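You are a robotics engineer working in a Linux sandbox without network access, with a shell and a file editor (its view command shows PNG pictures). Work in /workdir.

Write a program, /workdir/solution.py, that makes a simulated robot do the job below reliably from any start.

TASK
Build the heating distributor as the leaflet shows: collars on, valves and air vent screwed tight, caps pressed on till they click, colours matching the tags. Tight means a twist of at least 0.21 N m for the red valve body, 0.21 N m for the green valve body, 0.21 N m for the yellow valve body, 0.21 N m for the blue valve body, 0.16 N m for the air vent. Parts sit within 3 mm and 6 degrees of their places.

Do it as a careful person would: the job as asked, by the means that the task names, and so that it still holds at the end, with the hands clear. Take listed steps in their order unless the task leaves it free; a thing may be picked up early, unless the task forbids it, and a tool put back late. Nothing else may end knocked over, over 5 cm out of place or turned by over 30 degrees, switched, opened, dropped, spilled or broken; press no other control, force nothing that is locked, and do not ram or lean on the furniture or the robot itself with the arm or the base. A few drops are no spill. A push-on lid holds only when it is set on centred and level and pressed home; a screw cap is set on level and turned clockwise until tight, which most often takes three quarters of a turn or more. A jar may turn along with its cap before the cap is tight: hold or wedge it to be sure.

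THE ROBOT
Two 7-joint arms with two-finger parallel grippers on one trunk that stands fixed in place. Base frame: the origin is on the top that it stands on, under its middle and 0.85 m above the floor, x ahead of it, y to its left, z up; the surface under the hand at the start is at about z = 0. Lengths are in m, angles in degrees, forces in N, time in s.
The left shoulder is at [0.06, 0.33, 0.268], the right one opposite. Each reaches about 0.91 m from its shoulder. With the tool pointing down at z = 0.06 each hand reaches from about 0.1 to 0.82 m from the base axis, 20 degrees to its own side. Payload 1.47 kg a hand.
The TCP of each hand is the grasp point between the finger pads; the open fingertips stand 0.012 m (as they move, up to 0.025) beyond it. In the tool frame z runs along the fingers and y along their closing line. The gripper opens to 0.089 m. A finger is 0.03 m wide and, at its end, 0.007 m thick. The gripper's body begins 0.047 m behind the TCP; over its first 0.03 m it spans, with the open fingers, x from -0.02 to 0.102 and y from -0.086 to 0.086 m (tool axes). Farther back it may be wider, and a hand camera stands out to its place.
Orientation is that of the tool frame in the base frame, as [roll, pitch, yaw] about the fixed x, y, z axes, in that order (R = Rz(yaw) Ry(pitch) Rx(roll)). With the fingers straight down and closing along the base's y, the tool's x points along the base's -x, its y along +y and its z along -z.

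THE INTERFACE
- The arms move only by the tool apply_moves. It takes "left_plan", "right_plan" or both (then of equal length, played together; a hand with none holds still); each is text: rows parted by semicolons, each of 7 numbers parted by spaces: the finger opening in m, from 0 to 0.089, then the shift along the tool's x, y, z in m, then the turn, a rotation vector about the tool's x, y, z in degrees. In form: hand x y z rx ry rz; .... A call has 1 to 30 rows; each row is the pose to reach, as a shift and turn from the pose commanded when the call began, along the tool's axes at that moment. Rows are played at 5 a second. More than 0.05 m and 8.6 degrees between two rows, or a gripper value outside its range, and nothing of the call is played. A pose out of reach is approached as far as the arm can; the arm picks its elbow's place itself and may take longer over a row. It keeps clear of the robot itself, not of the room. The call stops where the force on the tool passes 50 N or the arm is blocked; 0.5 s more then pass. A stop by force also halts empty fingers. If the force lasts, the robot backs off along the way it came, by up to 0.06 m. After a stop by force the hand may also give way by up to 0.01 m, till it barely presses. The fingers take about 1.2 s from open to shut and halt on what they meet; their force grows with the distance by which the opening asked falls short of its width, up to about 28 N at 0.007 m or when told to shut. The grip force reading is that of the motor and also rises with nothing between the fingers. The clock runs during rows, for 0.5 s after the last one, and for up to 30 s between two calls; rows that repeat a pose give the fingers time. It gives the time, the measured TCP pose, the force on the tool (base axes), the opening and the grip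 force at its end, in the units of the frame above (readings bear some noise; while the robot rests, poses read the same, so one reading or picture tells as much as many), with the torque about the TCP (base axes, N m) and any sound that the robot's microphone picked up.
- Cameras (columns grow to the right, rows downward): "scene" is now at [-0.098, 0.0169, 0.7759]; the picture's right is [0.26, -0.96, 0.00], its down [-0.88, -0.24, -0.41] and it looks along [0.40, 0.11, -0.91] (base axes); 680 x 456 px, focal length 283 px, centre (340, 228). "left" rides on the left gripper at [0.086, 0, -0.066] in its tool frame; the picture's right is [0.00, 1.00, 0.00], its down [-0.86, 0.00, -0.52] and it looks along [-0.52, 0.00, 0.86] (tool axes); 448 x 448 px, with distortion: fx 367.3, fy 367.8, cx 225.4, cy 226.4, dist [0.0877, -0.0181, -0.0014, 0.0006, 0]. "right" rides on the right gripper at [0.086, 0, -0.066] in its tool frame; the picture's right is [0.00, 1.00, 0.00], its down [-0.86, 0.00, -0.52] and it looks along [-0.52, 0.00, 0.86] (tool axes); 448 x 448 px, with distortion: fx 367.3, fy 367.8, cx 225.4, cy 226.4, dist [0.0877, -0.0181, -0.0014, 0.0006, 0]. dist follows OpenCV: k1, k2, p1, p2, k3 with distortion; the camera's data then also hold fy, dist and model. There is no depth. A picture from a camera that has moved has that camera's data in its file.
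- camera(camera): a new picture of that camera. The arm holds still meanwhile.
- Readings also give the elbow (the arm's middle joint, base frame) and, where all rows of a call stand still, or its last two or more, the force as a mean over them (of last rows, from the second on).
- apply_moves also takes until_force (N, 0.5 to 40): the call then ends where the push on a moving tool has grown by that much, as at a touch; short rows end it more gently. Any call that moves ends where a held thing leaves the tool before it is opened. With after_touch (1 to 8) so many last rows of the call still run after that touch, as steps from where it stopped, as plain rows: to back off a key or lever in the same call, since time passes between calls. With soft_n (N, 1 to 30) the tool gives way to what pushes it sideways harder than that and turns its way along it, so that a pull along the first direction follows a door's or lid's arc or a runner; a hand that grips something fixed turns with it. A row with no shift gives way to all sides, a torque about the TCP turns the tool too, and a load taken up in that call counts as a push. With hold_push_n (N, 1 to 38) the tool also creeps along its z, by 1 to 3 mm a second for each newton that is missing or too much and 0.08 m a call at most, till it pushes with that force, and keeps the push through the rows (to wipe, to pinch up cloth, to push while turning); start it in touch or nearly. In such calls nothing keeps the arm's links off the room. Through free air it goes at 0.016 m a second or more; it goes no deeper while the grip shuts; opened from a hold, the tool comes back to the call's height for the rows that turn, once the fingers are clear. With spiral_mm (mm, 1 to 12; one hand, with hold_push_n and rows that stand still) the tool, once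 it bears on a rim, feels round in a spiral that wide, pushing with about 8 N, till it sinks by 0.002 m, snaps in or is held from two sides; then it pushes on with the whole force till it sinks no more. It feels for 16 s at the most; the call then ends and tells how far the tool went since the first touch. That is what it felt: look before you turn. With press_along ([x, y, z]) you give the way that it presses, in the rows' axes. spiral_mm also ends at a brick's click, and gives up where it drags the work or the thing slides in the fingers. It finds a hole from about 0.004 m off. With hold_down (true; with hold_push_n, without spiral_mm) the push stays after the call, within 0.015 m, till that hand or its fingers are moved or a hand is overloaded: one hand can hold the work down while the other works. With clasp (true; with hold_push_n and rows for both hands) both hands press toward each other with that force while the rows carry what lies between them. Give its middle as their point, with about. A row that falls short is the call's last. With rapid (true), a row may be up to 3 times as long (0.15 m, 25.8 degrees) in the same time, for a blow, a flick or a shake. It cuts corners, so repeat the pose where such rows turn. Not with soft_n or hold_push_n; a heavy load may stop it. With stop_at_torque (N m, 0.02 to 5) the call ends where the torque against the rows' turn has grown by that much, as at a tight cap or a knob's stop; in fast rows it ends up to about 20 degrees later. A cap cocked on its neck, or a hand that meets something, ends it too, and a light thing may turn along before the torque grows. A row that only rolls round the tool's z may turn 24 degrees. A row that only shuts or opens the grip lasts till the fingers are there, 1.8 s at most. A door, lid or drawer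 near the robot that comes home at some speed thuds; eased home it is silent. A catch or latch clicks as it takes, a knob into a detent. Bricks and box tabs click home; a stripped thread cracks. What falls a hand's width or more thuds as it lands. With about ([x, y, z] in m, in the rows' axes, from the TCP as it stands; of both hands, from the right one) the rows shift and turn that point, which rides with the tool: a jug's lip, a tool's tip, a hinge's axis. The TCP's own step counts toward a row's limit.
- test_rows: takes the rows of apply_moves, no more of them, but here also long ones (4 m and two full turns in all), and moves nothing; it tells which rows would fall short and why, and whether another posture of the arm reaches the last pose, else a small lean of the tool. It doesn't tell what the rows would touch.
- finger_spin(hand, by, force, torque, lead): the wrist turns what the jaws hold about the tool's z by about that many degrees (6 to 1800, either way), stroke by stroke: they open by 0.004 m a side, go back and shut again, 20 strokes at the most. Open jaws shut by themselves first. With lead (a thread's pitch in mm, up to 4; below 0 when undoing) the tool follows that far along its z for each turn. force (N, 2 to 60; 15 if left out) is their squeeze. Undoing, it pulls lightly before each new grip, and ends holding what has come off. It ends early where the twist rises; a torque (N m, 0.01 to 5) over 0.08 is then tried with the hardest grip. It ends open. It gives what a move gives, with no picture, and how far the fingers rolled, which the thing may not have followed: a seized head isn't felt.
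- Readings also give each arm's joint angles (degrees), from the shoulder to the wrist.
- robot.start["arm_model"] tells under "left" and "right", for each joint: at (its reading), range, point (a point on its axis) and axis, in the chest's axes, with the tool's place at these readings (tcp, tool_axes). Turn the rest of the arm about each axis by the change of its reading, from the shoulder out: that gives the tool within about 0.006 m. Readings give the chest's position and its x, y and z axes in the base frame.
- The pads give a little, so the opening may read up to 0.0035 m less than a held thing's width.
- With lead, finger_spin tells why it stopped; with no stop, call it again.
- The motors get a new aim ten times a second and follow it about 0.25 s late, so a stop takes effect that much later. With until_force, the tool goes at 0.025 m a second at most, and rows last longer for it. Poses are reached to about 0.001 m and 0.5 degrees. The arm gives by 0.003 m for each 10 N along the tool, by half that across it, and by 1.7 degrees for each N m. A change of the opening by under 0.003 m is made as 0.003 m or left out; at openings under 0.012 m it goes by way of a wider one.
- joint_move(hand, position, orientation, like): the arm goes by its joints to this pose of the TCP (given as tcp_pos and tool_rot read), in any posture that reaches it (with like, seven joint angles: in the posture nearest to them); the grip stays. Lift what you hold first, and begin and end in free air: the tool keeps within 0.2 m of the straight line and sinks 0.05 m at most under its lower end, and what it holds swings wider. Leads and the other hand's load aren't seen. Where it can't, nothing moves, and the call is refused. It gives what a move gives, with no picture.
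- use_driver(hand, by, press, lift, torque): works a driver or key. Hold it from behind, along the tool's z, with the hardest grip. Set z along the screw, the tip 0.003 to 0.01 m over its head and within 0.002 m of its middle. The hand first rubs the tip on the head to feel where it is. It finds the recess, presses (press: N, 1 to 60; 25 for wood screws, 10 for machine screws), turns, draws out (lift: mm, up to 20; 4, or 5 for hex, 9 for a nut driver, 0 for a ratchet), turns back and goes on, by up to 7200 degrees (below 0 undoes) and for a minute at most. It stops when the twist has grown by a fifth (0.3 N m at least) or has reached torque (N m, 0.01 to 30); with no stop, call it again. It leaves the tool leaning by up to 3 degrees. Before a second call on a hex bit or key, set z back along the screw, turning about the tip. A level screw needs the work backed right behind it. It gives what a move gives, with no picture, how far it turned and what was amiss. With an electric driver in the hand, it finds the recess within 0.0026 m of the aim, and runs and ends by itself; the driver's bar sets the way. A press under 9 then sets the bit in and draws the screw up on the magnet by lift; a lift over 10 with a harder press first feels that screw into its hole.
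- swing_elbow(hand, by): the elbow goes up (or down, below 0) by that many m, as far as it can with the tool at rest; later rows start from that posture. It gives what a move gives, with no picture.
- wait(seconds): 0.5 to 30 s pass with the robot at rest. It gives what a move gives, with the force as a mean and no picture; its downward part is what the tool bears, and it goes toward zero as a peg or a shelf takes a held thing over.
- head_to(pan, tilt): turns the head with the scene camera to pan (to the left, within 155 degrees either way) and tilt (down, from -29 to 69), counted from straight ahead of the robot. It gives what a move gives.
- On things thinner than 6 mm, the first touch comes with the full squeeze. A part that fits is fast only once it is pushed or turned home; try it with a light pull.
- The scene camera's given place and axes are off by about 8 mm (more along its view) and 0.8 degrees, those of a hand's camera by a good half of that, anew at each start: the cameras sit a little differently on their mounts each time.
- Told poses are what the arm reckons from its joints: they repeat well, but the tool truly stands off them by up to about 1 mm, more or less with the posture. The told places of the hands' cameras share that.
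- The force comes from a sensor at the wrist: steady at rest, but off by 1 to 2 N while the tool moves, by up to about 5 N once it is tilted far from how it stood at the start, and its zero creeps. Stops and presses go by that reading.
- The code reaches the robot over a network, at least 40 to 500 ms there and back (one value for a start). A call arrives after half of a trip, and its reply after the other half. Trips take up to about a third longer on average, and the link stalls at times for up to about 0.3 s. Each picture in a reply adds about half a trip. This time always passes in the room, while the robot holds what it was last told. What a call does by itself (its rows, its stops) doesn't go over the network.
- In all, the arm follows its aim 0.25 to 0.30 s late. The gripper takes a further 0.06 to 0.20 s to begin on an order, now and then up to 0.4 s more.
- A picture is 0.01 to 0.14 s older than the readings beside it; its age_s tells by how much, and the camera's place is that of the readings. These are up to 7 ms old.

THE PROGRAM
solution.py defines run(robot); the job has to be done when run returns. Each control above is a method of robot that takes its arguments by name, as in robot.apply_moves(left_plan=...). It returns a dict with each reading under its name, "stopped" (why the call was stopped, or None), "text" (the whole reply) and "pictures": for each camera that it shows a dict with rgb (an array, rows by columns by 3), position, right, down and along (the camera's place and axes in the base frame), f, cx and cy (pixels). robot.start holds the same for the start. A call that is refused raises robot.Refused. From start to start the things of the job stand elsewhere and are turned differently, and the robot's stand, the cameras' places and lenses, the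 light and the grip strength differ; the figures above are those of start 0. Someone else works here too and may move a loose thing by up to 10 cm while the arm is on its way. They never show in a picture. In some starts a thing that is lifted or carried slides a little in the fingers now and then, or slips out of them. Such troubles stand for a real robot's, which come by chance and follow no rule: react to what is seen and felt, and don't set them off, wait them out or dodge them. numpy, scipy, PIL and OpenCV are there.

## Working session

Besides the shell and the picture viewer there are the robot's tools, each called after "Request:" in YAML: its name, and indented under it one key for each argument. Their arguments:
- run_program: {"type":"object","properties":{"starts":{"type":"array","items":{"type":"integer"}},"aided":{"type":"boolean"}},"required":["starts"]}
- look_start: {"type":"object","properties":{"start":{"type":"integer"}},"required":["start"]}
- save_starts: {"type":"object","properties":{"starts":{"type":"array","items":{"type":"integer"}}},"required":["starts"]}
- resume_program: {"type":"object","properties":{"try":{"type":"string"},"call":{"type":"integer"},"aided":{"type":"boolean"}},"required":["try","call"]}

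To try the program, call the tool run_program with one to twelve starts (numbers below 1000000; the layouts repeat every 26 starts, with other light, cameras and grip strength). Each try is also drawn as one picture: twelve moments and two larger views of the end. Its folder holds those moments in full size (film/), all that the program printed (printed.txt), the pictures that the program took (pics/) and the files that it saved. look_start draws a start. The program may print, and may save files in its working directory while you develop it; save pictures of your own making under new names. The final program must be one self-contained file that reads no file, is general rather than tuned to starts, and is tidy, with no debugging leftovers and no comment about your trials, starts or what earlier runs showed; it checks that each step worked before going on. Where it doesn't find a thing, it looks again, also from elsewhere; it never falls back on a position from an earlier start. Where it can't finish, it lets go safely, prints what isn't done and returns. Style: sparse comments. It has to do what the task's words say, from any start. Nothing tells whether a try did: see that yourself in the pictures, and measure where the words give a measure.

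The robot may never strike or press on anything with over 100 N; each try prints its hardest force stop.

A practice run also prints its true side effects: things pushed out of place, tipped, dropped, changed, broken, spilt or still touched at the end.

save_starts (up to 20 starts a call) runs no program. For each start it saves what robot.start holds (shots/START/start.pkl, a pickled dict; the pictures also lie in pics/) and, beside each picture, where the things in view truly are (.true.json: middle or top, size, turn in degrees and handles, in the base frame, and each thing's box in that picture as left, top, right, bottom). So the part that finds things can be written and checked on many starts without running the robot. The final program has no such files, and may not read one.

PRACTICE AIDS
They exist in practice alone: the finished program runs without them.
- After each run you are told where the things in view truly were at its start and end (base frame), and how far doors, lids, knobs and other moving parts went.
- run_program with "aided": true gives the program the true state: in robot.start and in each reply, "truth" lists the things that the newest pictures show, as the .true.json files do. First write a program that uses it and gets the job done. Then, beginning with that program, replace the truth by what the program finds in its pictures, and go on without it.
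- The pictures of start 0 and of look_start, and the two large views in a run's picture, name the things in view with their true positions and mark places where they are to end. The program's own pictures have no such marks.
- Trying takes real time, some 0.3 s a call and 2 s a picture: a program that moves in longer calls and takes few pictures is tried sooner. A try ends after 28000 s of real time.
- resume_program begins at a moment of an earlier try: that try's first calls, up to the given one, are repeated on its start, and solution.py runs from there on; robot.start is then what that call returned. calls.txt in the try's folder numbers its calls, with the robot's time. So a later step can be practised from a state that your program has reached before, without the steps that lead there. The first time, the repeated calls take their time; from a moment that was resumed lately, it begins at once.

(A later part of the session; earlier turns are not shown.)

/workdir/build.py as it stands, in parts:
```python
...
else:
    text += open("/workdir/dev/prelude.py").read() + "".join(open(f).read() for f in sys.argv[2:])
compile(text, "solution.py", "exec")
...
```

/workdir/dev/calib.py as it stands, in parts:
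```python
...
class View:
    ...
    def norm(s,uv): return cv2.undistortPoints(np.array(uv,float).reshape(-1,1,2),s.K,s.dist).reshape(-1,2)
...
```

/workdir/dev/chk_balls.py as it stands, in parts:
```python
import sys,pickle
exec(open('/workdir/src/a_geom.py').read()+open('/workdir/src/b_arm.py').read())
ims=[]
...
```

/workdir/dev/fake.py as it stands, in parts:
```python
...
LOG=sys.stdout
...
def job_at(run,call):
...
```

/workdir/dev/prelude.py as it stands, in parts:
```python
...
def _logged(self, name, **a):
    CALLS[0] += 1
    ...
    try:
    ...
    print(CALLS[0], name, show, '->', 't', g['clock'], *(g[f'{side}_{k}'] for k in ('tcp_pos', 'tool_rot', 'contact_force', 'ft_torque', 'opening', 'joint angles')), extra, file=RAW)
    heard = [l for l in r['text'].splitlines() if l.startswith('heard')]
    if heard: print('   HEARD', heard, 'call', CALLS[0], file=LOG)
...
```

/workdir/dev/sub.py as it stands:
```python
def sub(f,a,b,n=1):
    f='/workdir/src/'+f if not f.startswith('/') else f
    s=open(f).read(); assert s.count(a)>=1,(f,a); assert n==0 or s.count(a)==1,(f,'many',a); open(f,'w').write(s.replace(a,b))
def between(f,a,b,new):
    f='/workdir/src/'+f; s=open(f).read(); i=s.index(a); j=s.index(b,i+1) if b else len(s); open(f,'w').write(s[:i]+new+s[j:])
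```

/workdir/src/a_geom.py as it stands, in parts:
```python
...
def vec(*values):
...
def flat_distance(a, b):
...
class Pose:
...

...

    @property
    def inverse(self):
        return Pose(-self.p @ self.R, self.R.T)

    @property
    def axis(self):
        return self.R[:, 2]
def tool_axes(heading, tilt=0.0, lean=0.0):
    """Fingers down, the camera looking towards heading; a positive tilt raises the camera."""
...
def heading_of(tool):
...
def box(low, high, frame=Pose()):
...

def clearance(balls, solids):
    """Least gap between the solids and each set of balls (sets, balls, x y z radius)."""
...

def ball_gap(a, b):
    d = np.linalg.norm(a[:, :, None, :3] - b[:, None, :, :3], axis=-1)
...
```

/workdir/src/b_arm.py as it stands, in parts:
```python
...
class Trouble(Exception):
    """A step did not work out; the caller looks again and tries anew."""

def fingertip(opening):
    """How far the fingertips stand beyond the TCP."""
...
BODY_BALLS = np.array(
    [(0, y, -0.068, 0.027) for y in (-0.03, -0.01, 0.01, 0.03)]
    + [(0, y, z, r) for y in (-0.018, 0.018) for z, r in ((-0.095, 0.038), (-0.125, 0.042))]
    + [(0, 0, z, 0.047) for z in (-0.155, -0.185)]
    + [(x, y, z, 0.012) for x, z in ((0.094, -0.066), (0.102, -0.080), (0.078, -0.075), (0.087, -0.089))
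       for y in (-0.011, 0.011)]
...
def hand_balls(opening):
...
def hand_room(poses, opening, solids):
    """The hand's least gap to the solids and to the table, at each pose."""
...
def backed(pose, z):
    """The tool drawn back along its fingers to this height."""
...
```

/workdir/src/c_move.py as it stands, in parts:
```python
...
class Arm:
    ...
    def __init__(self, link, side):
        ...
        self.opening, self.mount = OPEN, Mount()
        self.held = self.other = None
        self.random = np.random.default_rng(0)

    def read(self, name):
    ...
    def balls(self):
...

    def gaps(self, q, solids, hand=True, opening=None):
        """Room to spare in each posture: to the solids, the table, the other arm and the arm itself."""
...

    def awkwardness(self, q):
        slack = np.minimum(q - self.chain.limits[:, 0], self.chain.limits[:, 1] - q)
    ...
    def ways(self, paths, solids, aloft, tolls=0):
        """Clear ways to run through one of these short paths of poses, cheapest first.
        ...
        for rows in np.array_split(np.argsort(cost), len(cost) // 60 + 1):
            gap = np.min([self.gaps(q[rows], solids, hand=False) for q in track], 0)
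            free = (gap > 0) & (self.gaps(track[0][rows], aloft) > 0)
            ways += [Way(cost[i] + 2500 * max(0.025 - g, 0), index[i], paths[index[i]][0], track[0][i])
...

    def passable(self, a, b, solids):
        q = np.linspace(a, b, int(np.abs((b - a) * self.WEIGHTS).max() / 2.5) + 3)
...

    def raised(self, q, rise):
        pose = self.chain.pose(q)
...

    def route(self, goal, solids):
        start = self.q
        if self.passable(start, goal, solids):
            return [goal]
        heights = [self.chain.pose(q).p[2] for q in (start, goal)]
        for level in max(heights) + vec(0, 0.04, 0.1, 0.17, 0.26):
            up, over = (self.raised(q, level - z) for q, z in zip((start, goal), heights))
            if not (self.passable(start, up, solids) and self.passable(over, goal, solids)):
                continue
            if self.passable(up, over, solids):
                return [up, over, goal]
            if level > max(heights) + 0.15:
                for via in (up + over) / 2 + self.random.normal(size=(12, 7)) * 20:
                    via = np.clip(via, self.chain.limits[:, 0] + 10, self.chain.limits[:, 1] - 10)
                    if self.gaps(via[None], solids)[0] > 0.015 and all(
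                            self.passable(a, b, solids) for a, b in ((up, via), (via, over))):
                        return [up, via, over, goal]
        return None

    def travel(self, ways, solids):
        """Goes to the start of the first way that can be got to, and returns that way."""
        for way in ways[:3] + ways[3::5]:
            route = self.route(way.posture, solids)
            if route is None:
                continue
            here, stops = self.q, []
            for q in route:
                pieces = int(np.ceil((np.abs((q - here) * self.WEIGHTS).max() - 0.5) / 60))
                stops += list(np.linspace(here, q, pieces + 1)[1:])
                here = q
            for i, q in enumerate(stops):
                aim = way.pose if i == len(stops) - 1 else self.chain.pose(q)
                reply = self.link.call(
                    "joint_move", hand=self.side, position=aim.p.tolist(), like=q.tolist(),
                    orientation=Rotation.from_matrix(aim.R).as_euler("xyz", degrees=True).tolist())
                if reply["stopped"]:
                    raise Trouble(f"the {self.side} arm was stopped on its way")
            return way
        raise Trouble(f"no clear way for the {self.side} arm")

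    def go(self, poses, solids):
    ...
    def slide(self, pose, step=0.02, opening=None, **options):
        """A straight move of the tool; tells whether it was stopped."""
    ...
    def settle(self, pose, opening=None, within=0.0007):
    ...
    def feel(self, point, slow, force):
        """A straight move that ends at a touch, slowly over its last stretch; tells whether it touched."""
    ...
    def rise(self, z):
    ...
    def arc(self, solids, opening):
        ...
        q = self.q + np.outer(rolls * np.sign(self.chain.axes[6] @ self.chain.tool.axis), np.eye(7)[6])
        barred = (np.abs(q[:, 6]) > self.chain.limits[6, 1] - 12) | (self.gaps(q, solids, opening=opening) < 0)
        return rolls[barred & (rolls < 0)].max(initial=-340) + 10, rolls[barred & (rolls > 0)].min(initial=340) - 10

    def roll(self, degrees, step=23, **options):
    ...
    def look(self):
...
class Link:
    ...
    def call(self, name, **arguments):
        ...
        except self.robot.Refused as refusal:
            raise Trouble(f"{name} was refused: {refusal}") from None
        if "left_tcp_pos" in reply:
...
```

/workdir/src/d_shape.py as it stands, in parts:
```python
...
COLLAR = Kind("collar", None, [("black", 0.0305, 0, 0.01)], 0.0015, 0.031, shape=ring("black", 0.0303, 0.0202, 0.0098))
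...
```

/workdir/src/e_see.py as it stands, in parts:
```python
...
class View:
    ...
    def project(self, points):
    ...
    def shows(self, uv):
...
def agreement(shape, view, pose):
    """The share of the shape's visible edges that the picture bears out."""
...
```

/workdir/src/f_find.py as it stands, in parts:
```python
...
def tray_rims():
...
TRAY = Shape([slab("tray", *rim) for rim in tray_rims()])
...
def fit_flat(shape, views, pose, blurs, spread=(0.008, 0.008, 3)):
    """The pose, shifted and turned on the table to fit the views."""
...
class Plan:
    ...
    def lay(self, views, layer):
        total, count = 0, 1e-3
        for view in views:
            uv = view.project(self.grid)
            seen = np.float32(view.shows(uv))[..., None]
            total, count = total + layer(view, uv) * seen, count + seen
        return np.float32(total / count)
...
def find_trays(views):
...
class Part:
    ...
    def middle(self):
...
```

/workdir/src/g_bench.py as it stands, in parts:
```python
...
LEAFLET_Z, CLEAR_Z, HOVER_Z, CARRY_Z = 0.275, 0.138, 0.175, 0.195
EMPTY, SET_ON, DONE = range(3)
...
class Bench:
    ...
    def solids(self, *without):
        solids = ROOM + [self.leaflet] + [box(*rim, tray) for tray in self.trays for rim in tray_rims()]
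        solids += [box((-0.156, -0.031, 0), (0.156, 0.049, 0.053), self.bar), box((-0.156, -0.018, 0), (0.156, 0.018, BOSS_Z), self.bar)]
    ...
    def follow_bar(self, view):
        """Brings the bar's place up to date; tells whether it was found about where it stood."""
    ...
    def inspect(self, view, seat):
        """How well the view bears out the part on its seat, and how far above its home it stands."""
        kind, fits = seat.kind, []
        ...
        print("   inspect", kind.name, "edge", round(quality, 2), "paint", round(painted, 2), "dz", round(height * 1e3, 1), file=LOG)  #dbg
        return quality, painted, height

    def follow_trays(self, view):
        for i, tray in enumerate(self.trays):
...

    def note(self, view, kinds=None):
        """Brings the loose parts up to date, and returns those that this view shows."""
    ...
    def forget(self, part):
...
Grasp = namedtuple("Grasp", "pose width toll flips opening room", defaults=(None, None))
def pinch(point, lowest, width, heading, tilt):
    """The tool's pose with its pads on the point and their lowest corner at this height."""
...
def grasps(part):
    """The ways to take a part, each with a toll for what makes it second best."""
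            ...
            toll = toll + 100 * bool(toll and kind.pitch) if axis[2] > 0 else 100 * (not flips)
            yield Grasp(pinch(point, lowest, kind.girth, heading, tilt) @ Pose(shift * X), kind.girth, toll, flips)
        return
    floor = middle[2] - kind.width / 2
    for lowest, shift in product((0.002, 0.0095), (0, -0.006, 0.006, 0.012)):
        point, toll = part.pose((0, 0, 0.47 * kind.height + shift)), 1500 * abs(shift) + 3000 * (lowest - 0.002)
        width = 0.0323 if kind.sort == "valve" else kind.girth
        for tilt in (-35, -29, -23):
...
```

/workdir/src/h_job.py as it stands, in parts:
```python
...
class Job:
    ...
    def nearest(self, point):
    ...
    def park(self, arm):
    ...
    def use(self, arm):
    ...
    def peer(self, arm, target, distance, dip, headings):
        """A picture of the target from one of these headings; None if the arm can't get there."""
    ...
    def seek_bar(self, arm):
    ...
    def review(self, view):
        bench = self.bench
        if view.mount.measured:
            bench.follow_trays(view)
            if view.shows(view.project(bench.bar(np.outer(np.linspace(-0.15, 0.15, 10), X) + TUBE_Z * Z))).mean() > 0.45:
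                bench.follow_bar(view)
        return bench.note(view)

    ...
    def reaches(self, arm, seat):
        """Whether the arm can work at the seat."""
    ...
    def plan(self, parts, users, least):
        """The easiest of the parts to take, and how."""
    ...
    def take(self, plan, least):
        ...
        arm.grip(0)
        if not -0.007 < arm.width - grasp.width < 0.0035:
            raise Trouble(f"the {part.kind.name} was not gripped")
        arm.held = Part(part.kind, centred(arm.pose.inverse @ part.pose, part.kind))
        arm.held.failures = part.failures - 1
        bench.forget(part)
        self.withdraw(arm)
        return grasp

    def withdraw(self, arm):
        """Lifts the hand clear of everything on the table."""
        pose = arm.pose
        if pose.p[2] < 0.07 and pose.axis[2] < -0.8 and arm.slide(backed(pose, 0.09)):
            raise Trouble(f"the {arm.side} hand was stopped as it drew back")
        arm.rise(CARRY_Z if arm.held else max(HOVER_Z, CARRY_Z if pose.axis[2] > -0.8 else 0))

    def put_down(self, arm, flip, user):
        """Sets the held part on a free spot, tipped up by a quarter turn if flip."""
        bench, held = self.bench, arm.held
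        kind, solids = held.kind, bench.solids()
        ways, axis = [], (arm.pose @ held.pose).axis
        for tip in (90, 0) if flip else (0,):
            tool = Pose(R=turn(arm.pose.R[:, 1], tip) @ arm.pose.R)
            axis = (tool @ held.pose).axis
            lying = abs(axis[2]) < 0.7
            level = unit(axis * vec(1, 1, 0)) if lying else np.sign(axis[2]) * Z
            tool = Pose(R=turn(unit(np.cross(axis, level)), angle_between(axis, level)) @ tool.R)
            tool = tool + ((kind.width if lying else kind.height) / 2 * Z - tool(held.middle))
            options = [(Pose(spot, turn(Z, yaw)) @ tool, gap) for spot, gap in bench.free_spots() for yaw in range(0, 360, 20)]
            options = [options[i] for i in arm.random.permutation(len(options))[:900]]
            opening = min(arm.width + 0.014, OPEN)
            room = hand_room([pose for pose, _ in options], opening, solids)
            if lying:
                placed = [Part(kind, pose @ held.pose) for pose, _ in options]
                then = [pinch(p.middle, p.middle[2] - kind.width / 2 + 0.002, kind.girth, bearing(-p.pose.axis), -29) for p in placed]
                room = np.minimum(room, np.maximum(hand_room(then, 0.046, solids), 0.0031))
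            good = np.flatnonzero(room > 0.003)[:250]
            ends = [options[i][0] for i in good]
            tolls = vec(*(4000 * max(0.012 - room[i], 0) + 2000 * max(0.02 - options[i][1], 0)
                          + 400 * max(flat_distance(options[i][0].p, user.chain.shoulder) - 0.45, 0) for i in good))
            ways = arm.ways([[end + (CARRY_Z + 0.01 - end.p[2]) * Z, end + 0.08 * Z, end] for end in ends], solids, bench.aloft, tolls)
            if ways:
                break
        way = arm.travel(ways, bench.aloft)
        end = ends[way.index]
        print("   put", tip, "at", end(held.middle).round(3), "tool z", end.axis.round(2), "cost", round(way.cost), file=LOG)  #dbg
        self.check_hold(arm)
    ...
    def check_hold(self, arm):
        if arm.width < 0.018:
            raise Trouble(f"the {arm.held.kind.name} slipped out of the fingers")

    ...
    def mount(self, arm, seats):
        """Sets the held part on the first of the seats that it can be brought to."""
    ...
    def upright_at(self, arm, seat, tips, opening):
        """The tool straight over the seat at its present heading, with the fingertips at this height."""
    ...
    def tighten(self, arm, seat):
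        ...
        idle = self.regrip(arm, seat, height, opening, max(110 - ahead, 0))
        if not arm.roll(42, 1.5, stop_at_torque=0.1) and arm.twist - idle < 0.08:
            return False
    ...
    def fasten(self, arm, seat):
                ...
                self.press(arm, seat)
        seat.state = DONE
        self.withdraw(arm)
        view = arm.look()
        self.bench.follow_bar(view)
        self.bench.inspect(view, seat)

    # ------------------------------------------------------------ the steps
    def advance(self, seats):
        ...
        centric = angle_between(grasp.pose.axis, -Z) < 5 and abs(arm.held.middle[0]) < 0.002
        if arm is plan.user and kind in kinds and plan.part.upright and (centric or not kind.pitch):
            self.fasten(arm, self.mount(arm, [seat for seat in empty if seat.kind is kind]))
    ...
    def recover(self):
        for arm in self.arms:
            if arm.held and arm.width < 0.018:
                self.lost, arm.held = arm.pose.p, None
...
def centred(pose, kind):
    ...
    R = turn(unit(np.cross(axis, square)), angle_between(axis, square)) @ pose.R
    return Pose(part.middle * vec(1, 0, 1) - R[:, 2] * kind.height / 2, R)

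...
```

```bash
cd /workdir; python3 - <<'EOF'
exec(open('/workdir/dev/sub.py').read())
between('a_geom.py','def clearance(','def ball_gap','''def clearances(balls, solids):
    """The gap between each solid and each set of balls (sets, balls, x y z radius)."""
    gaps = np.full((len(solids), len(balls)), 0.05)
    low, high = (balls[..., :3] - balls[..., 3:]).min(1), (balls[..., :3] + balls[..., 3:]).max(1)
    for gap, solid in zip(gaps, solids):
        reach = np.abs(solid.pose.R) @ solid.half + 0.03
        sets = np.flatnonzero(((low < solid.pose.p + reach) & (high > solid.pose.p - reach)).all(1))
        if not len(sets):
            continue
        which, near = np.nonzero((np.abs(balls[sets, :, :3] - solid.pose.p) < reach + balls[sets, :, 3:]).all(2))
        which, near = sets[which], balls[sets[which], near]
        d = np.abs((near[:, :3] - solid.pose.p) @ solid.pose.R)
        if solid.round:
            d = np.c_[np.hypot(d[:, 0], d[:, 1]) - solid.half[0], d[:, 2] - solid.half[2]]
        else:
            d = d - solid.half
        distance = np.linalg.norm(np.maximum(d, 0), axis=1) + np.minimum(d.max(1), 0)
        np.minimum.at(gap, which, distance - near[:, 3])
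    return gaps


def clearance(balls, solids):
    return clearances(balls, solids).min(0)


''')
between('c_move.py','    def gaps(self','    def awkwardness','''    def gaps(self, q, solids, hand=True):
        """Room to spare in each posture: to each solid, the table, the arm itself and the other arm."""
        tool = np.vstack([hand_balls(self.width), self.load])
        links = self.chain.balls(q, np.vstack([BODY_BALLS, tool[::4]]))
        arm = np.concatenate(links[1:6], 1)
        gaps = [clearances(arm, solids) - 0.012, (arm[..., 2] - arm[..., 3]).min(1) - 0.025,
                ball_gap(np.concatenate(links[4:], 1), np.concatenate(links[:2], 1)) - 0.008,
                ball_gap(np.concatenate([arm, links[6]], 1), self.other.balls) - 0.03]
        if hand:
            gaps.append(clearances(self.chain.balls(q, tool)[6], solids))
        return np.vstack(gaps)

''')
sub('c_move.py','''            gap = np.min([self.gaps(q[rows], solids, hand=False) for q in track], 0)
            free = (gap > 0) & (self.gaps(track[0][rows], aloft) > 0)''','''            gap = np.min([self.gaps(q[rows], solids, hand=False) for q in track], (0, 1))
            free = (gap > 0) & (self.gaps(track[0][rows], aloft) > 0).all(0)''')
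between('c_move.py','    def passable(','    def raised','')
between('c_move.py','    def route(','    def go(','''    def route(self, goal, solids):
        """Postures to pass on the way; nothing is neared more than it is at either end."""
        start = self.q
        least = np.minimum(self.gaps(vec(start, goal), solids).min(1) - 0.002, 0.012)

        def passable(*stops):
            legs = (np.linspace(a, b, int(np.abs((b - a) * self.WEIGHTS).max() / 2.5) + 3) for a, b in zip(stops, stops[1:]))
            return all((self.gaps(leg, solids).min(1) > least).all() for leg in legs)

        if passable(start, goal):
            return [goal]
        heights, lifted = [self.chain.pose(q).p[2] for q in (start, goal)], None
        for level in np.minimum(max(heights) + vec(0, 0.04, 0.09, 0.16), 0.36):
            up, over = (self.raised(q, level - z) for q, z in zip((start, goal), heights))
            if passable(start, up) and passable(over, goal):
                lifted = up, over
                if passable(up, over):
                    return [up, over, goal]
        for via in np.mean(lifted, 0) + self.random.normal(size=(16, 7)) * 20 if lifted else ():
            via = np.clip(via, self.chain.limits[:, 0] + 10, self.chain.limits[:, 1] - 10)
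            if self.gaps(via[None], solids).min() > 0.015 and passable(lifted[0], via, lifted[1]):
                return [lifted[0], via, lifted[1], goal]
        return None

    def travel(self, ways, solids):
        """Goes to the start of the first way that can be got to, and returns that way."""
        for way in ways[:3] + ways[3::4]:
            route = self.route(way.posture, solids)
            if route is None:
                continue
            here, stops = self.q, []
            for q in route:
                pieces = int(np.ceil((np.abs((q - here) * self.WEIGHTS).max() - 0.5) / 60))
                stops += list(np.linspace(here, q, pieces + 1)[1:])
                here = q
            try:
                for i, q in enumerate(stops):
                    self.swing(way.pose if i == len(stops) - 1 else self.chain.pose(q), q)
                return way
            except Refusal:
                continue
        raise Trouble(f"no clear way for the {self.side} arm")

    def swing(self, pose, posture):
        if self.link.call("joint_move", hand=self.side, position=pose.p.tolist(), like=posture.tolist(),
                          orientation=Rotation.from_matrix(pose.R).as_euler("xyz", degrees=True).tolist())["stopped"]:
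            raise Trouble(f"the {self.side} arm was stopped on its way")

''')
sub('c_move.py','''        barred = (np.abs(q[:, 6]) > self.chain.limits[6, 1] - 12) | (self.gaps(q, solids, opening=opening) < 0)
''','''        *links, hand = self.chain.balls(q, hand_balls(opening))
        gap = np.minimum(clearance(hand, solids), ball_gap(hand[:, -len(BODY_BALLS):], np.concatenate(links[:2], 1)))
        barred = (np.abs(q[:, 6]) > self.chain.limits[6, 1] - 12) | (gap < min(0.001, gap[rolls == 0][0] - 0.001))
''')
sub('c_move.py','raise Trouble(f"{name} was refused','raise Refusal(f"{name} was refused')
sub('b_arm.py','''def fingertip(''','''class Refusal(Trouble):
    """The robot declined a call, and nothing moved."""


def fingertip(''')
sub('c_move.py','''        self.held = self.other = None
''','''        self.held = self.other = None
        self.gripped = 0
''')
sub('c_move.py','''    @property
    def twist(''','''    @property
    def lost_hold(self):
        return self.held is not None and self.width < 0.5 * self.gripped

    @property
    def twist(''')
# --- bench
sub('g_bench.py','[box(*rim, tray) for tray in self.trays for rim in tray_rims()]','''[box(low - (0.001, 0.001, 0), high + (0.001, 0.001, 0), tray)
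                                          for tray in self.trays for low, high in tray_rims()]''')
between('g_bench.py','    def follow_trays(','    def note(','''    def follow_trays(self, views):
        """Only views that between them show a tray's whole rim are used, as shadows mislead otherwise."""
        for i, tray in enumerate(self.trays):
            shown = [view.shows(view.project(tray(TRAY.points))) for view in views]
            if np.any(shown, 0).mean() > 0.85:
                near = [view for view, rim in zip(views, shown) if rim.mean() > 0.3]
                pose = fit_flat(TRAY, near, tray, (4, 2.5, 1.5, 1), (0.004, 0.004, 1))
                found = [(np.mean([agreement(TRAY, view, pose) for view in near]), pose)]
                for quality, pose in found if found[0][0] > 0.5 else find_trays(near):
                    if quality > 0.5 and flat_distance(pose.p, tray.p) < 0.12:
                        self.trays[i] = pose
                        break

''')
sub('g_bench.py','''            yield Grasp(pinch(point, lowest, kind.girth, heading, tilt) @ Pose(shift * X), kind.girth, toll, flips)
''','''            yield Grasp(pinch(point, lowest, kind.girth, heading, tilt) @ Pose(shift * X), kind.girth, toll, flips)
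        # A collar that is hemmed in is taken by its wall, with a finger's corner in the bore.
        for heading, side in product(range(0, 360, 15), (-1, 1)) if kind is COLLAR else ():
            R = tool_axes(heading, 40)
            yield Grasp(Pose(foot + 0.0035 * Z - R @ (-0.0143, side * 0.0116, fingertip(0)), R), 0.007, 130, False)
''')
# --- job
sub('h_job.py','bench.follow_trays(view)\n            if view.shows','bench.follow_trays([view])\n            if view.shows')
sub('h_job.py','''        for view in views:
            if view.mount.measured:
                bench.follow_trays(view)
''','''        bench.follow_trays([view for view in views if view.mount.measured])
''')
sub('h_job.py','''        if not -0.007 < arm.width - grasp.width < 0.0035:
            raise Trouble(f"the {part.kind.name} was not gripped")
        arm.held = Part(part.kind, centred(arm.pose.inverse @ part.pose, part.kind))
''','''        if not max(grasp.width - 0.007, 0.002) < arm.width < grasp.width + 0.0035:
            raise Trouble(f"the {part.kind.name} was not gripped")
        arm.held, arm.gripped = Part(part.kind, centred(arm.pose.inverse @ part.pose, part.kind)), arm.width
''')
sub('h_job.py','''        if arm.width < 0.018:
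            raise''','''        if arm.lost_hold:
            raise''')
sub('h_job.py','if arm.held and arm.width < 0.018:','if arm.lost_hold:')
sub('h_job.py','''    return Pose(part.middle * vec(1, 0, 1) - R[:, 2] * kind.height / 2, R)''','''    return Pose(part.middle * vec(1, abs(part.middle[1]) > 0.008, 1) - R[:, 2] * kind.height / 2, R)''')
sub('h_job.py','''        if arm is plan.user and kind in kinds and plan.part.upright and (centric or not kind.pitch):''','''        if arm is plan.user and kind in kinds and arm.holds_upright and grasp.width == kind.girth and (centric or not kind.pitch):''')
sub('c_move.py','''    @property
    def lost_hold(''','''    @property
    def holds_upright(self):
        return (self.pose @ self.held.pose).axis[2] > 0.9

    @property
    def lost_hold(''')
sub('f_find.py','''    @property
    def upright(self):
        return self.pose.axis[2] > 0.9

''','')
sub('h_job.py','arm.roll(42, 1.5, stop_at_torque=0.1)','arm.roll(30, 1, stop_at_torque=0.1)')
sub('h_job.py','''        seat.state = DONE
        self.withdraw(arm)
        view = arm.look()
        self.bench.follow_bar(view)
        self.bench.inspect(view, seat)
''','''        self.withdraw(arm)
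        self.verify(arm, seat)

    def verify(self, arm, seat):
        """Looks whether the part is home, and from other sides before believing that it is not."""
        bench, states = self.bench, []
        for swing in (0, 60, -120):
            view = arm.look() if not swing else self.peer(
                arm, bench.bar(seat.pose.p + 0.015 * Z), 0.2, 50, heading_of(arm.pose) + swing + np.arange(-45, 46, 15))
            if view and bench.follow_bar(view):
                states.append(bench.inspect(view, seat))
                if states[-1] == DONE:
                    break
        seat.state = max(states, default=SET_ON)
        if seat.state != DONE:
            seat.z = seat.start
            raise Trouble(f"the {seat.kind.name} is not home")

    def revisit(self, seat):
        """Goes back to a part that is set on but not yet fastened."""
        bench, kind = self.bench, seat.kind
        for arm in self.nearest(bench.bar(seat.pose.p)):
            if self.reaches(arm, seat):
                break
        self.use(arm)
        solids, opening, tips = bench.solids(seat.x), kind.girth + 0.012, seat.z + kind.hold + 0.001
        lows = [Pose(bench.bar((seat.x, 0, tips + fingertip(opening))), tool_axes(heading)) for heading in range(0, 360, 15)]
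        tolls = 3000 * np.maximum(0.01 - hand_room(lows, opening, solids), 0) + 20 * arm.random.random(len(lows))
        arm.travel(arm.ways([[backed(low, CARRY_Z), low] for low in lows], solids, bench.aloft, tolls), bench.aloft)
        view = arm.look()
        if not bench.follow_bar(view):
            return self.seek_bar(arm)
        if kind is COLLAR or bench.inspect(view, seat) == EMPTY:
            return self.verify(arm, seat)
        low = self.upright_at(arm, seat, tips, opening)
        arm.settle(backed(low, CARRY_Z - 0.005), opening)
        if kind.pitch:
            if arm.feel(low.p, 0.03, 5):
                raise Trouble(f"the fingers met something at the {kind.name}")
            self.regrip(arm, seat, kind.hold + 0.001, opening, 330)
        self.fasten(arm, seat)
''')
sub('h_job.py','''        bench = self.bench
        empty = [seat for seat in seats if seat.state == EMPTY]
''','''        bench = self.bench
        for seat in seats:
            if seat.state == SET_ON:
                return self.revisit(seat)
        empty = [seat for seat in seats if seat.state == EMPTY]
''')
sub('g_bench.py','''"""How well the view bears out the part on its seat, and how far above its home it stands."""''','''"""The seat's state as this view shows it."""''')
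sub('g_bench.py','''        return quality, painted, height
''','''        return EMPTY if quality < 0.45 or painted < 0.4 else SET_ON if height > 0.003 else DONE
''')
sub('/workdir/dev/prelude.py','''    heard = [l''','''    if 'leant' in r['text']: print('   LEANT', [l for l in r['text'].splitlines() if 'leant' in l], 'call', CALLS[0], file=LOG)
    heard = [l''')
EOF
grep -n "\.upright\b\|self.gaps\|arm.gaps" src/*.py | cut -c1-150; python3 build.py dev /tmp/x1.py; cat > /tmp/a.py <<'EOF'
exec(open('/workdir/dev/fake.py').read())
np.set_printoptions(legacy='1.25',suppress=True)
job,r,m=job_at('018_start3',99); bench=job.bench; t=time.time()
parts=[p for p in bench.parts if p.kind is COLLAR]
pick=job.plan(parts,job.arms,0.0015); w=pick.ways[0]; g=pick.grasps[w.index]; print(time.time()-t,w.cost,g.toll,g.room,g.opening,g.pose.axis, g.pose.inverse(parts[0].middle))
arm=pick.arm; arm.travel(pick.ways,bench.aloft)
arm.held=Part(COLLAR,centred(g.pose.inverse@parts[0].pose,COLLAR)); print(arm.held.middle,arm.held.pose.axis); bench.forget(parts[0]); r.minw=0.007; arm.gripped=0.007
arm.slide(backed(g.pose,0.175),opening=0); arm.rise(0.195)
job.put_down(arm,False,arm); print(time.time()-t)
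job.park(arm); print(arm.pose.p)
EOF
python3 /tmp/a.py
```

```text
src/c_move.py:95:            gap = np.min([self.gaps(q[rows], solids, hand=False) for q in track], (0, 1))
src/c_move.py:96:            free = (gap > 0) & (self.gaps(track[0][rows], aloft) > 0).all(0)
src/c_move.py:111:        least = np.minimum(self.gaps(vec(start, goal), solids).min(1) - 0.002, 0.012)
src/c_move.py:115:            return all((self.gaps(leg, solids).min(1) > least).all() for leg in legs)
src/c_move.py:128:            if self.gaps(via[None], solids).min() > 0.015 and passable(lifted[0], via, lifted[1]):
1824 lines
0.3769557476043701 164.96361614654788 145.53463547521463 0.0031163411311963436 0.014 [-0.3213938   0.5566704  -0.76604444] [-0.01333582 -0.0116      0.02385093]
[-0.01333582 -0.0116      0.02385093] [ 0.64278761  0.         -0.76604444]
   put 0 at [0.245 0.425 0.009] tool z [-0.32  0.56 -0.77] cost 20
0.7097680568695068
[0.19999993 0.57999972 0.35999978]
```

Request:
run_program:
  starts: [3,7]
  aided: true

```text
start 3: the program ran to its end; ended at 1385 s after 683 calls; force stops 0; side effects: none; picture: runs/019_start3/film.png
truly, at the start (base frame, m): distributor bar middle [0.262, 0.03, 0.044], turned 13.0 degrees; seal collar middle [0.255, 0.448, 0.009], turned 32.0 degrees; seal collar middle [0.234, 0.353, 0.009], turned -89.0 degrees; seal collar middle [0.277, 0.291, 0.009], turned -132.0 degrees; red valve body middle [0.301, 0.343, 0.018], turned -78.0 degrees; red valve cap middle [0.351, -0.205, 0.017], turned -63.0 degrees; green valve body middle [0.348, 0.463, 0.018], turned 30.0 degrees; green valve cap middle [0.244, -0.298, 0.017], turned -73.0 degrees; yellow valve body middle [0.335, 0.3, 0.028], turned -85.0 degrees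; yellow valve cap middle [0.235, -0.243, 0.017], turned 77.0 degrees; blue valve body middle [0.273, 0.509, 0.018], turned -8.0 degrees; blue valve cap middle [0.295, -0.194, 0.017], turned 121.0 degrees; air vent middle [0.294, -0.374, 0.019], turned 119.0 degrees; canister lever middle [0.429, -0.063, 0.062], turned to 0.0 degrees (shut 0.0, open 45.0); camping stove knob middle [0.435, -0.12, 0.05], turned to 0.0 degrees (shut 0.0, open 150.0); canister cover middle [0.598, -0.12, 0.083], turned to -0.0 degrees (shut 0.0, open 88.0)
truly, at the end (base frame, m): distributor bar middle [0.262, 0.03, 0.044], turned 13.0 degrees; seal collar middle [0.34, 0.047, 0.071], turned -2.0 degrees; seal collar middle [0.226, 0.022, 0.071], turned -75.0 degrees; seal collar middle [0.17, 0.009, 0.071], turned -77.0 degrees; seal collar middle [0.283, 0.035, 0.071], turned -164.0 degrees; red valve body middle [0.169, 0.009, 0.099], turned 29.0 degrees; red valve cap middle [0.169, 0.009, 0.123], turned -6.0 degrees; green valve body middle [0.226, 0.022, 0.099], turned 56.0 degrees; green valve cap middle [0.226, 0.022, 0.123], turned -45.0 degrees; yellow valve body middle [0.282, 0.035, 0.099], turned -140.0 degrees; yellow valve cap middle [0.282, 0.035, 0.123], turned 75.0 degrees; blue valve body middle [0.339, 0.048, 0.099], turned -139.0 degrees; blue valve cap middle [0.339, 0.048, 0.123], turned 105.0 degrees; air vent middle [0.39, 0.059, 0.094], turned -75.0 degrees; leaflet middle [0.296, -0.682, 0.133], turned -90.0 degrees; noodle block middle [0.52, -0.53, 0.041], turned -80.0 degrees
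truly, parts that move: canister lever turns from 0 (shut) to 45 (open) degrees: 0 at the start, 0 to 0 on the way, 0 at the end; camping stove knob turns from 0 (shut) to 150 (open) degrees: 0 at the start, 0 to 0 on the way, 0 at the end; canister cover turns from 0 (shut) to 88 (open) degrees: -0 at the start, -0 to -0 on the way, -0 at the end; rice cooker cancel button slides from 0 (shut) to 3 (open) mm: -0 at the start, -0 to -0 on the way, -0 at the end; kitchen scale tare button slides from 0 (shut) to 2 (open) mm: -0 at the start, -0 to -0 on the way, -0 at the end; rice cooker cook button slides from 0 (shut) to 3 (open) mm: -0 at the start, -0 to -0 on the way, -0 at the end
The distributor is built.

start 7: the program ran to its end; ended at 1488 s after 696 calls; force stops 0; side effects: none; picture: runs/019_start7/film.png
truly, at the start (base frame, m): distributor bar middle [0.248, 0.022, 0.044], turned -32.0 degrees; seal collar middle [0.241, 0.482, 0.009], turned 7.0 degrees; seal collar middle [0.251, 0.434, 0.009], turned -91.0 degrees; seal collar middle [0.25, 0.367, 0.009], turned -91.0 degrees; seal collar middle [0.249, 0.3, 0.009], turned -91.0 degrees; red valve body middle [0.327, 0.354, 0.018], turned 135.0 degrees; red valve cap middle [0.285, -0.183, 0.017], turned -116.0 degrees; green valve body middle [0.344, 0.399, 0.018], turned -106.0 degrees; green valve cap middle [0.27, -0.259, 0.017], turned -143.0 degrees; yellow valve body middle [0.25, 0.526, 0.018], turned 86.0 degrees; yellow valve cap middle [0.205, -0.245, 0.017], turned -25.0 degrees; blue valve body middle [0.297, 0.407, 0.018], turned 90.0 degrees; blue valve cap middle [0.29, -0.393, 0.017], turned 20.0 degrees; air vent middle [0.293, -0.341, 0.019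], turned 108.0 degrees; canister lever middle [0.429, -0.063, 0.062], turned to 0.0 degrees (shut 0.0, open 45.0); noodle pot middle [0.58, 0.065, 0.151], turned -90.0 degrees
truly, at the end (base frame, m): distributor bar middle [0.249, 0.022, 0.044], turned -32.0 degrees; seal collar middle [0.316, -0.02, 0.071], turned -100.0 degrees; seal collar middle [0.267, 0.01, 0.071], turned -63.0 degrees; seal collar middle [0.169, 0.071, 0.071], turned -138.0 degrees; seal collar middle [0.217, 0.042, 0.071], turned -123.0 degrees; red valve body middle [0.169, 0.072, 0.099], turned -21.0 degrees; red valve cap middle [0.169, 0.072, 0.123], turned -118.0 degrees; green valve body middle [0.218, 0.041, 0.099], turned 10.0 degrees; green valve cap middle [0.218, 0.041, 0.123], turned -130.0 degrees; yellow valve body middle [0.267, 0.011, 0.099], turned 1.0 degrees; yellow valve cap middle [0.267, 0.011, 0.123], turned -69.0 degrees; blue valve body middle [0.317, -0.02, 0.099], turned 42.0 degrees; blue valve cap middle [0.317, -0.02, 0.123], turned 139.0 degrees; air vent middle [0.361, -0.047, 0.094], turned 35.0 degrees; leaflet middle [0.263, -0.67, 0.133], turned -91.0 degrees; noodle block middle [0.52, -0.53, 0.041], turned -80.0 degrees
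truly, parts that move: canister lever turns from 0 (shut) to 45 (open) degrees: 0 at the start, 0 to 0 on the way, 0 at the end; rice cooker cancel button slides from 0 (shut) to 3 (open) mm: -0 at the start, -0 to -0 on the way, -0 at the end; kitchen scale tare button slides from 0 (shut) to 2 (open) mm: -0 at the start, -0 to -0 on the way, -0 at the end; camping stove knob turns from 0 (shut) to 150 (open) degrees: 0 at the start, 0 to 0 on the way, 0 at the end; rice cooker cook button slides from 0 (shut) to 3 (open) mm: -0 at the start, -0 to -0 on the way, -0 at the end; rice cooker lid turns from 0 (shut) to 92 (open) degrees: -0 at the start, -0 to -0 on the way, -0 at the end
The distributor is built.
```

```bash
cd /workdir; cp -r src /tmp/src_019; for s in 3 7; do echo "== $s"; grep "set_on\|twists\|HEARD\|TROUBLE\|LEANT\|press\|inspect\|SLIP" runs/019_start$s/log.txt | sed -E 's/ aim.*//; s/touched True//; s/^ +//' | cut -c1-170 | tail -42; done
```

```text
== 3
set_on collar x -0.095 (0, 0)  foot 0.0657
inspect collar edge 0.69 paint 0.72 dz 0.4
set_on collar x -0.037 (0, 0)  foot 0.0661
inspect collar edge 0.69 paint 0.59 dz 0.8
set_on collar x 0.021 (0, 0)  foot 0.0658
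inspect collar edge 0.75 paint 0.74 dz -0.3
set_on collar x 0.079 (0, 0)  foot 0.0656
inspect collar edge 0.71 paint 0.83 dz -0.5
set_on yellow valve x 0.021 (0, 0)  foot 0.0813
twists [-0.03, 0.03, 0.25, 0.41] w 0.028
inspect yellow valve edge 0.74 paint 1.0 dz 0.0
set_on red valve x -0.095 (0, 0)  foot 0.0817
twists [-0.1, 0.03, 0.3, 0.28, 0.27, 0.22, 0.23, 0.21, 0.18, 0.14, 0.11, 0.09, 0.02, 0.02, -0.01, -0.07, -0.08, -0.17, -0.17, 0.27, 0.36] w 0.028
inspect red valve edge 0.72 paint 0.94 dz -0.0
set_on blue valve x 0.079 (0, 0)  foot 0.0807
twists [0.12, 0.57] w 0.0308
inspect blue valve edge 0.72 paint 1.0 dz 0.3
set_on green valve x -0.037 (0, 0)  foot 0.0815
twists [-0.25, 0.47] w 0.028
inspect green valve edge 0.75 paint 1.0 dz 0.2
set_on air vent x 0.131 (0, 0)  foot 0.0715
twists [-0.01, 0.23, 0.24, 0.26] w 0.0296
inspect air vent edge 0.67 paint 0.25 dz 0.2
inspect air vent edge 0.7 paint 0.4 dz 0.3
inspect air vent edge 0.59 paint 0.69 dz 0.8
set_on green cap x -0.037 (0, 0)  foot 0.1114
HEARD ['heard: snap'] call 613
press 'heard: snap' tips 0.1346 F [-0.1 -0.2  1.5]
inspect green cap edge 0.57 paint 0.96 dz 0.5
set_on yellow cap x 0.021 (0, 0)  foot 0.1115
HEARD ['heard: snap'] call 634
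press 'heard: snap' tips 0.1346 F [-0.7 -1.1  2. ]
inspect yellow cap edge 0.53 paint 1.0 dz 0.7
set_on blue cap x 0.079 (0, 0)  foot 0.1112
HEARD ['heard: snap'] call 658
press 'heard: snap' tips 0.1344 F [-0.9 -0.9  2.6]
inspect blue cap edge 0.53 paint 1.0 dz 0.5
set_on red cap x -0.095 (0, 0)  foot 0.1117
HEARD ['heard: snap'] call 680
press 'heard: snap' tips 0.1344 F [-0.5 -1.4  2.1]
inspect red cap edge 0.61 paint 1.0 dz 0.9
== 7
set_on collar x -0.037 (-2, 0)  foot 0.0659
inspect collar edge 0.8 paint 0.8 dz 1.3
set_on collar x 0.021 (0, 0)  foot 0.0662
inspect collar edge 0.76 paint 0.97 dz 0.3
set_on collar x 0.079 (0, 0)  foot 0.0862
set_on collar x 0.079 (2, 0)  foot 0.0879
set_on collar x 0.079 (-2, 0)  foot 0.066
inspect collar edge 0.77 paint 0.9 dz 0.7
set_on blue valve x 0.079 (0, 0)  foot 0.0816
twists [0.07, 0.45] w 0.0317
inspect blue valve edge 0.77 paint 0.92 dz 0.1
set_on green valve x -0.037 (0, 0)  foot 0.0866
set_on green valve x -0.037 (2, 0)  foot 0.082
twists [-0.11, 0.01, 0.14, 0.38] w 0.032
inspect green valve edge 0.71 paint 1.0 dz 0.1
set_on red valve x -0.095 (0, 0)  foot 0.0831
twists [0.0, 0.35] w 0.0325
inspect red valve edge 0.72 paint 0.94 dz 0.3
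held yellow valve [(0.79, [0.3, -0.5, 0.8, -1.9, 53.1]), (0.84, [-0.9, -0.4, 2.0, -2.5, 52.9])] SLIP
set_on yellow valve x 0.021 (0, 0)  foot 0.0829
twists [0.24, 0.55] w 0.0283
inspect yellow valve edge 0.76 paint 1.0 dz 0.2
set_on air vent x 0.131 (0, 0)  foot 0.0714
twists [-0.2, 0.23, 0.24, 0.25, 0.26] w 0.0299
inspect air vent edge 0.6 paint 0.8 dz 0.6
set_on green cap x -0.037 (0, 0)  foot 0.1113
HEARD ['heard: snap'] call 611
press 'heard: snap' tips 0.1348 F [-0.4 -0.7  1.5]
inspect green cap edge 0.55 paint 0.99 dz 1.0
set_on red cap x -0.095 (0, 0)  foot 0.111
HEARD ['heard: snap'] call 636
press 'heard: snap' tips 0.1348 F [-0.8  0.3  1.5]
inspect red cap edge 0.68 paint 1.0 dz 1.0
set_on yellow cap x 0.021 (0, 0)  foot 0.1111
HEARD ['heard: snap'] call 663
press 'heard: snap' tips 0.1347 F [-0.1  0.4  1.1]
inspect yellow cap edge 0.61 paint 1.0 dz 1.0
set_on blue cap x 0.079 (0, 0)  foot 0.1228
set_on blue cap x 0.079 (2, 0)  foot 0.1121
HEARD ['heard: snap'] call 692
press 'heard: snap' tips 0.1348 F [0.3 0.7 0.3]
inspect blue cap edge 0.58 paint 0.92 dz 0.9
```

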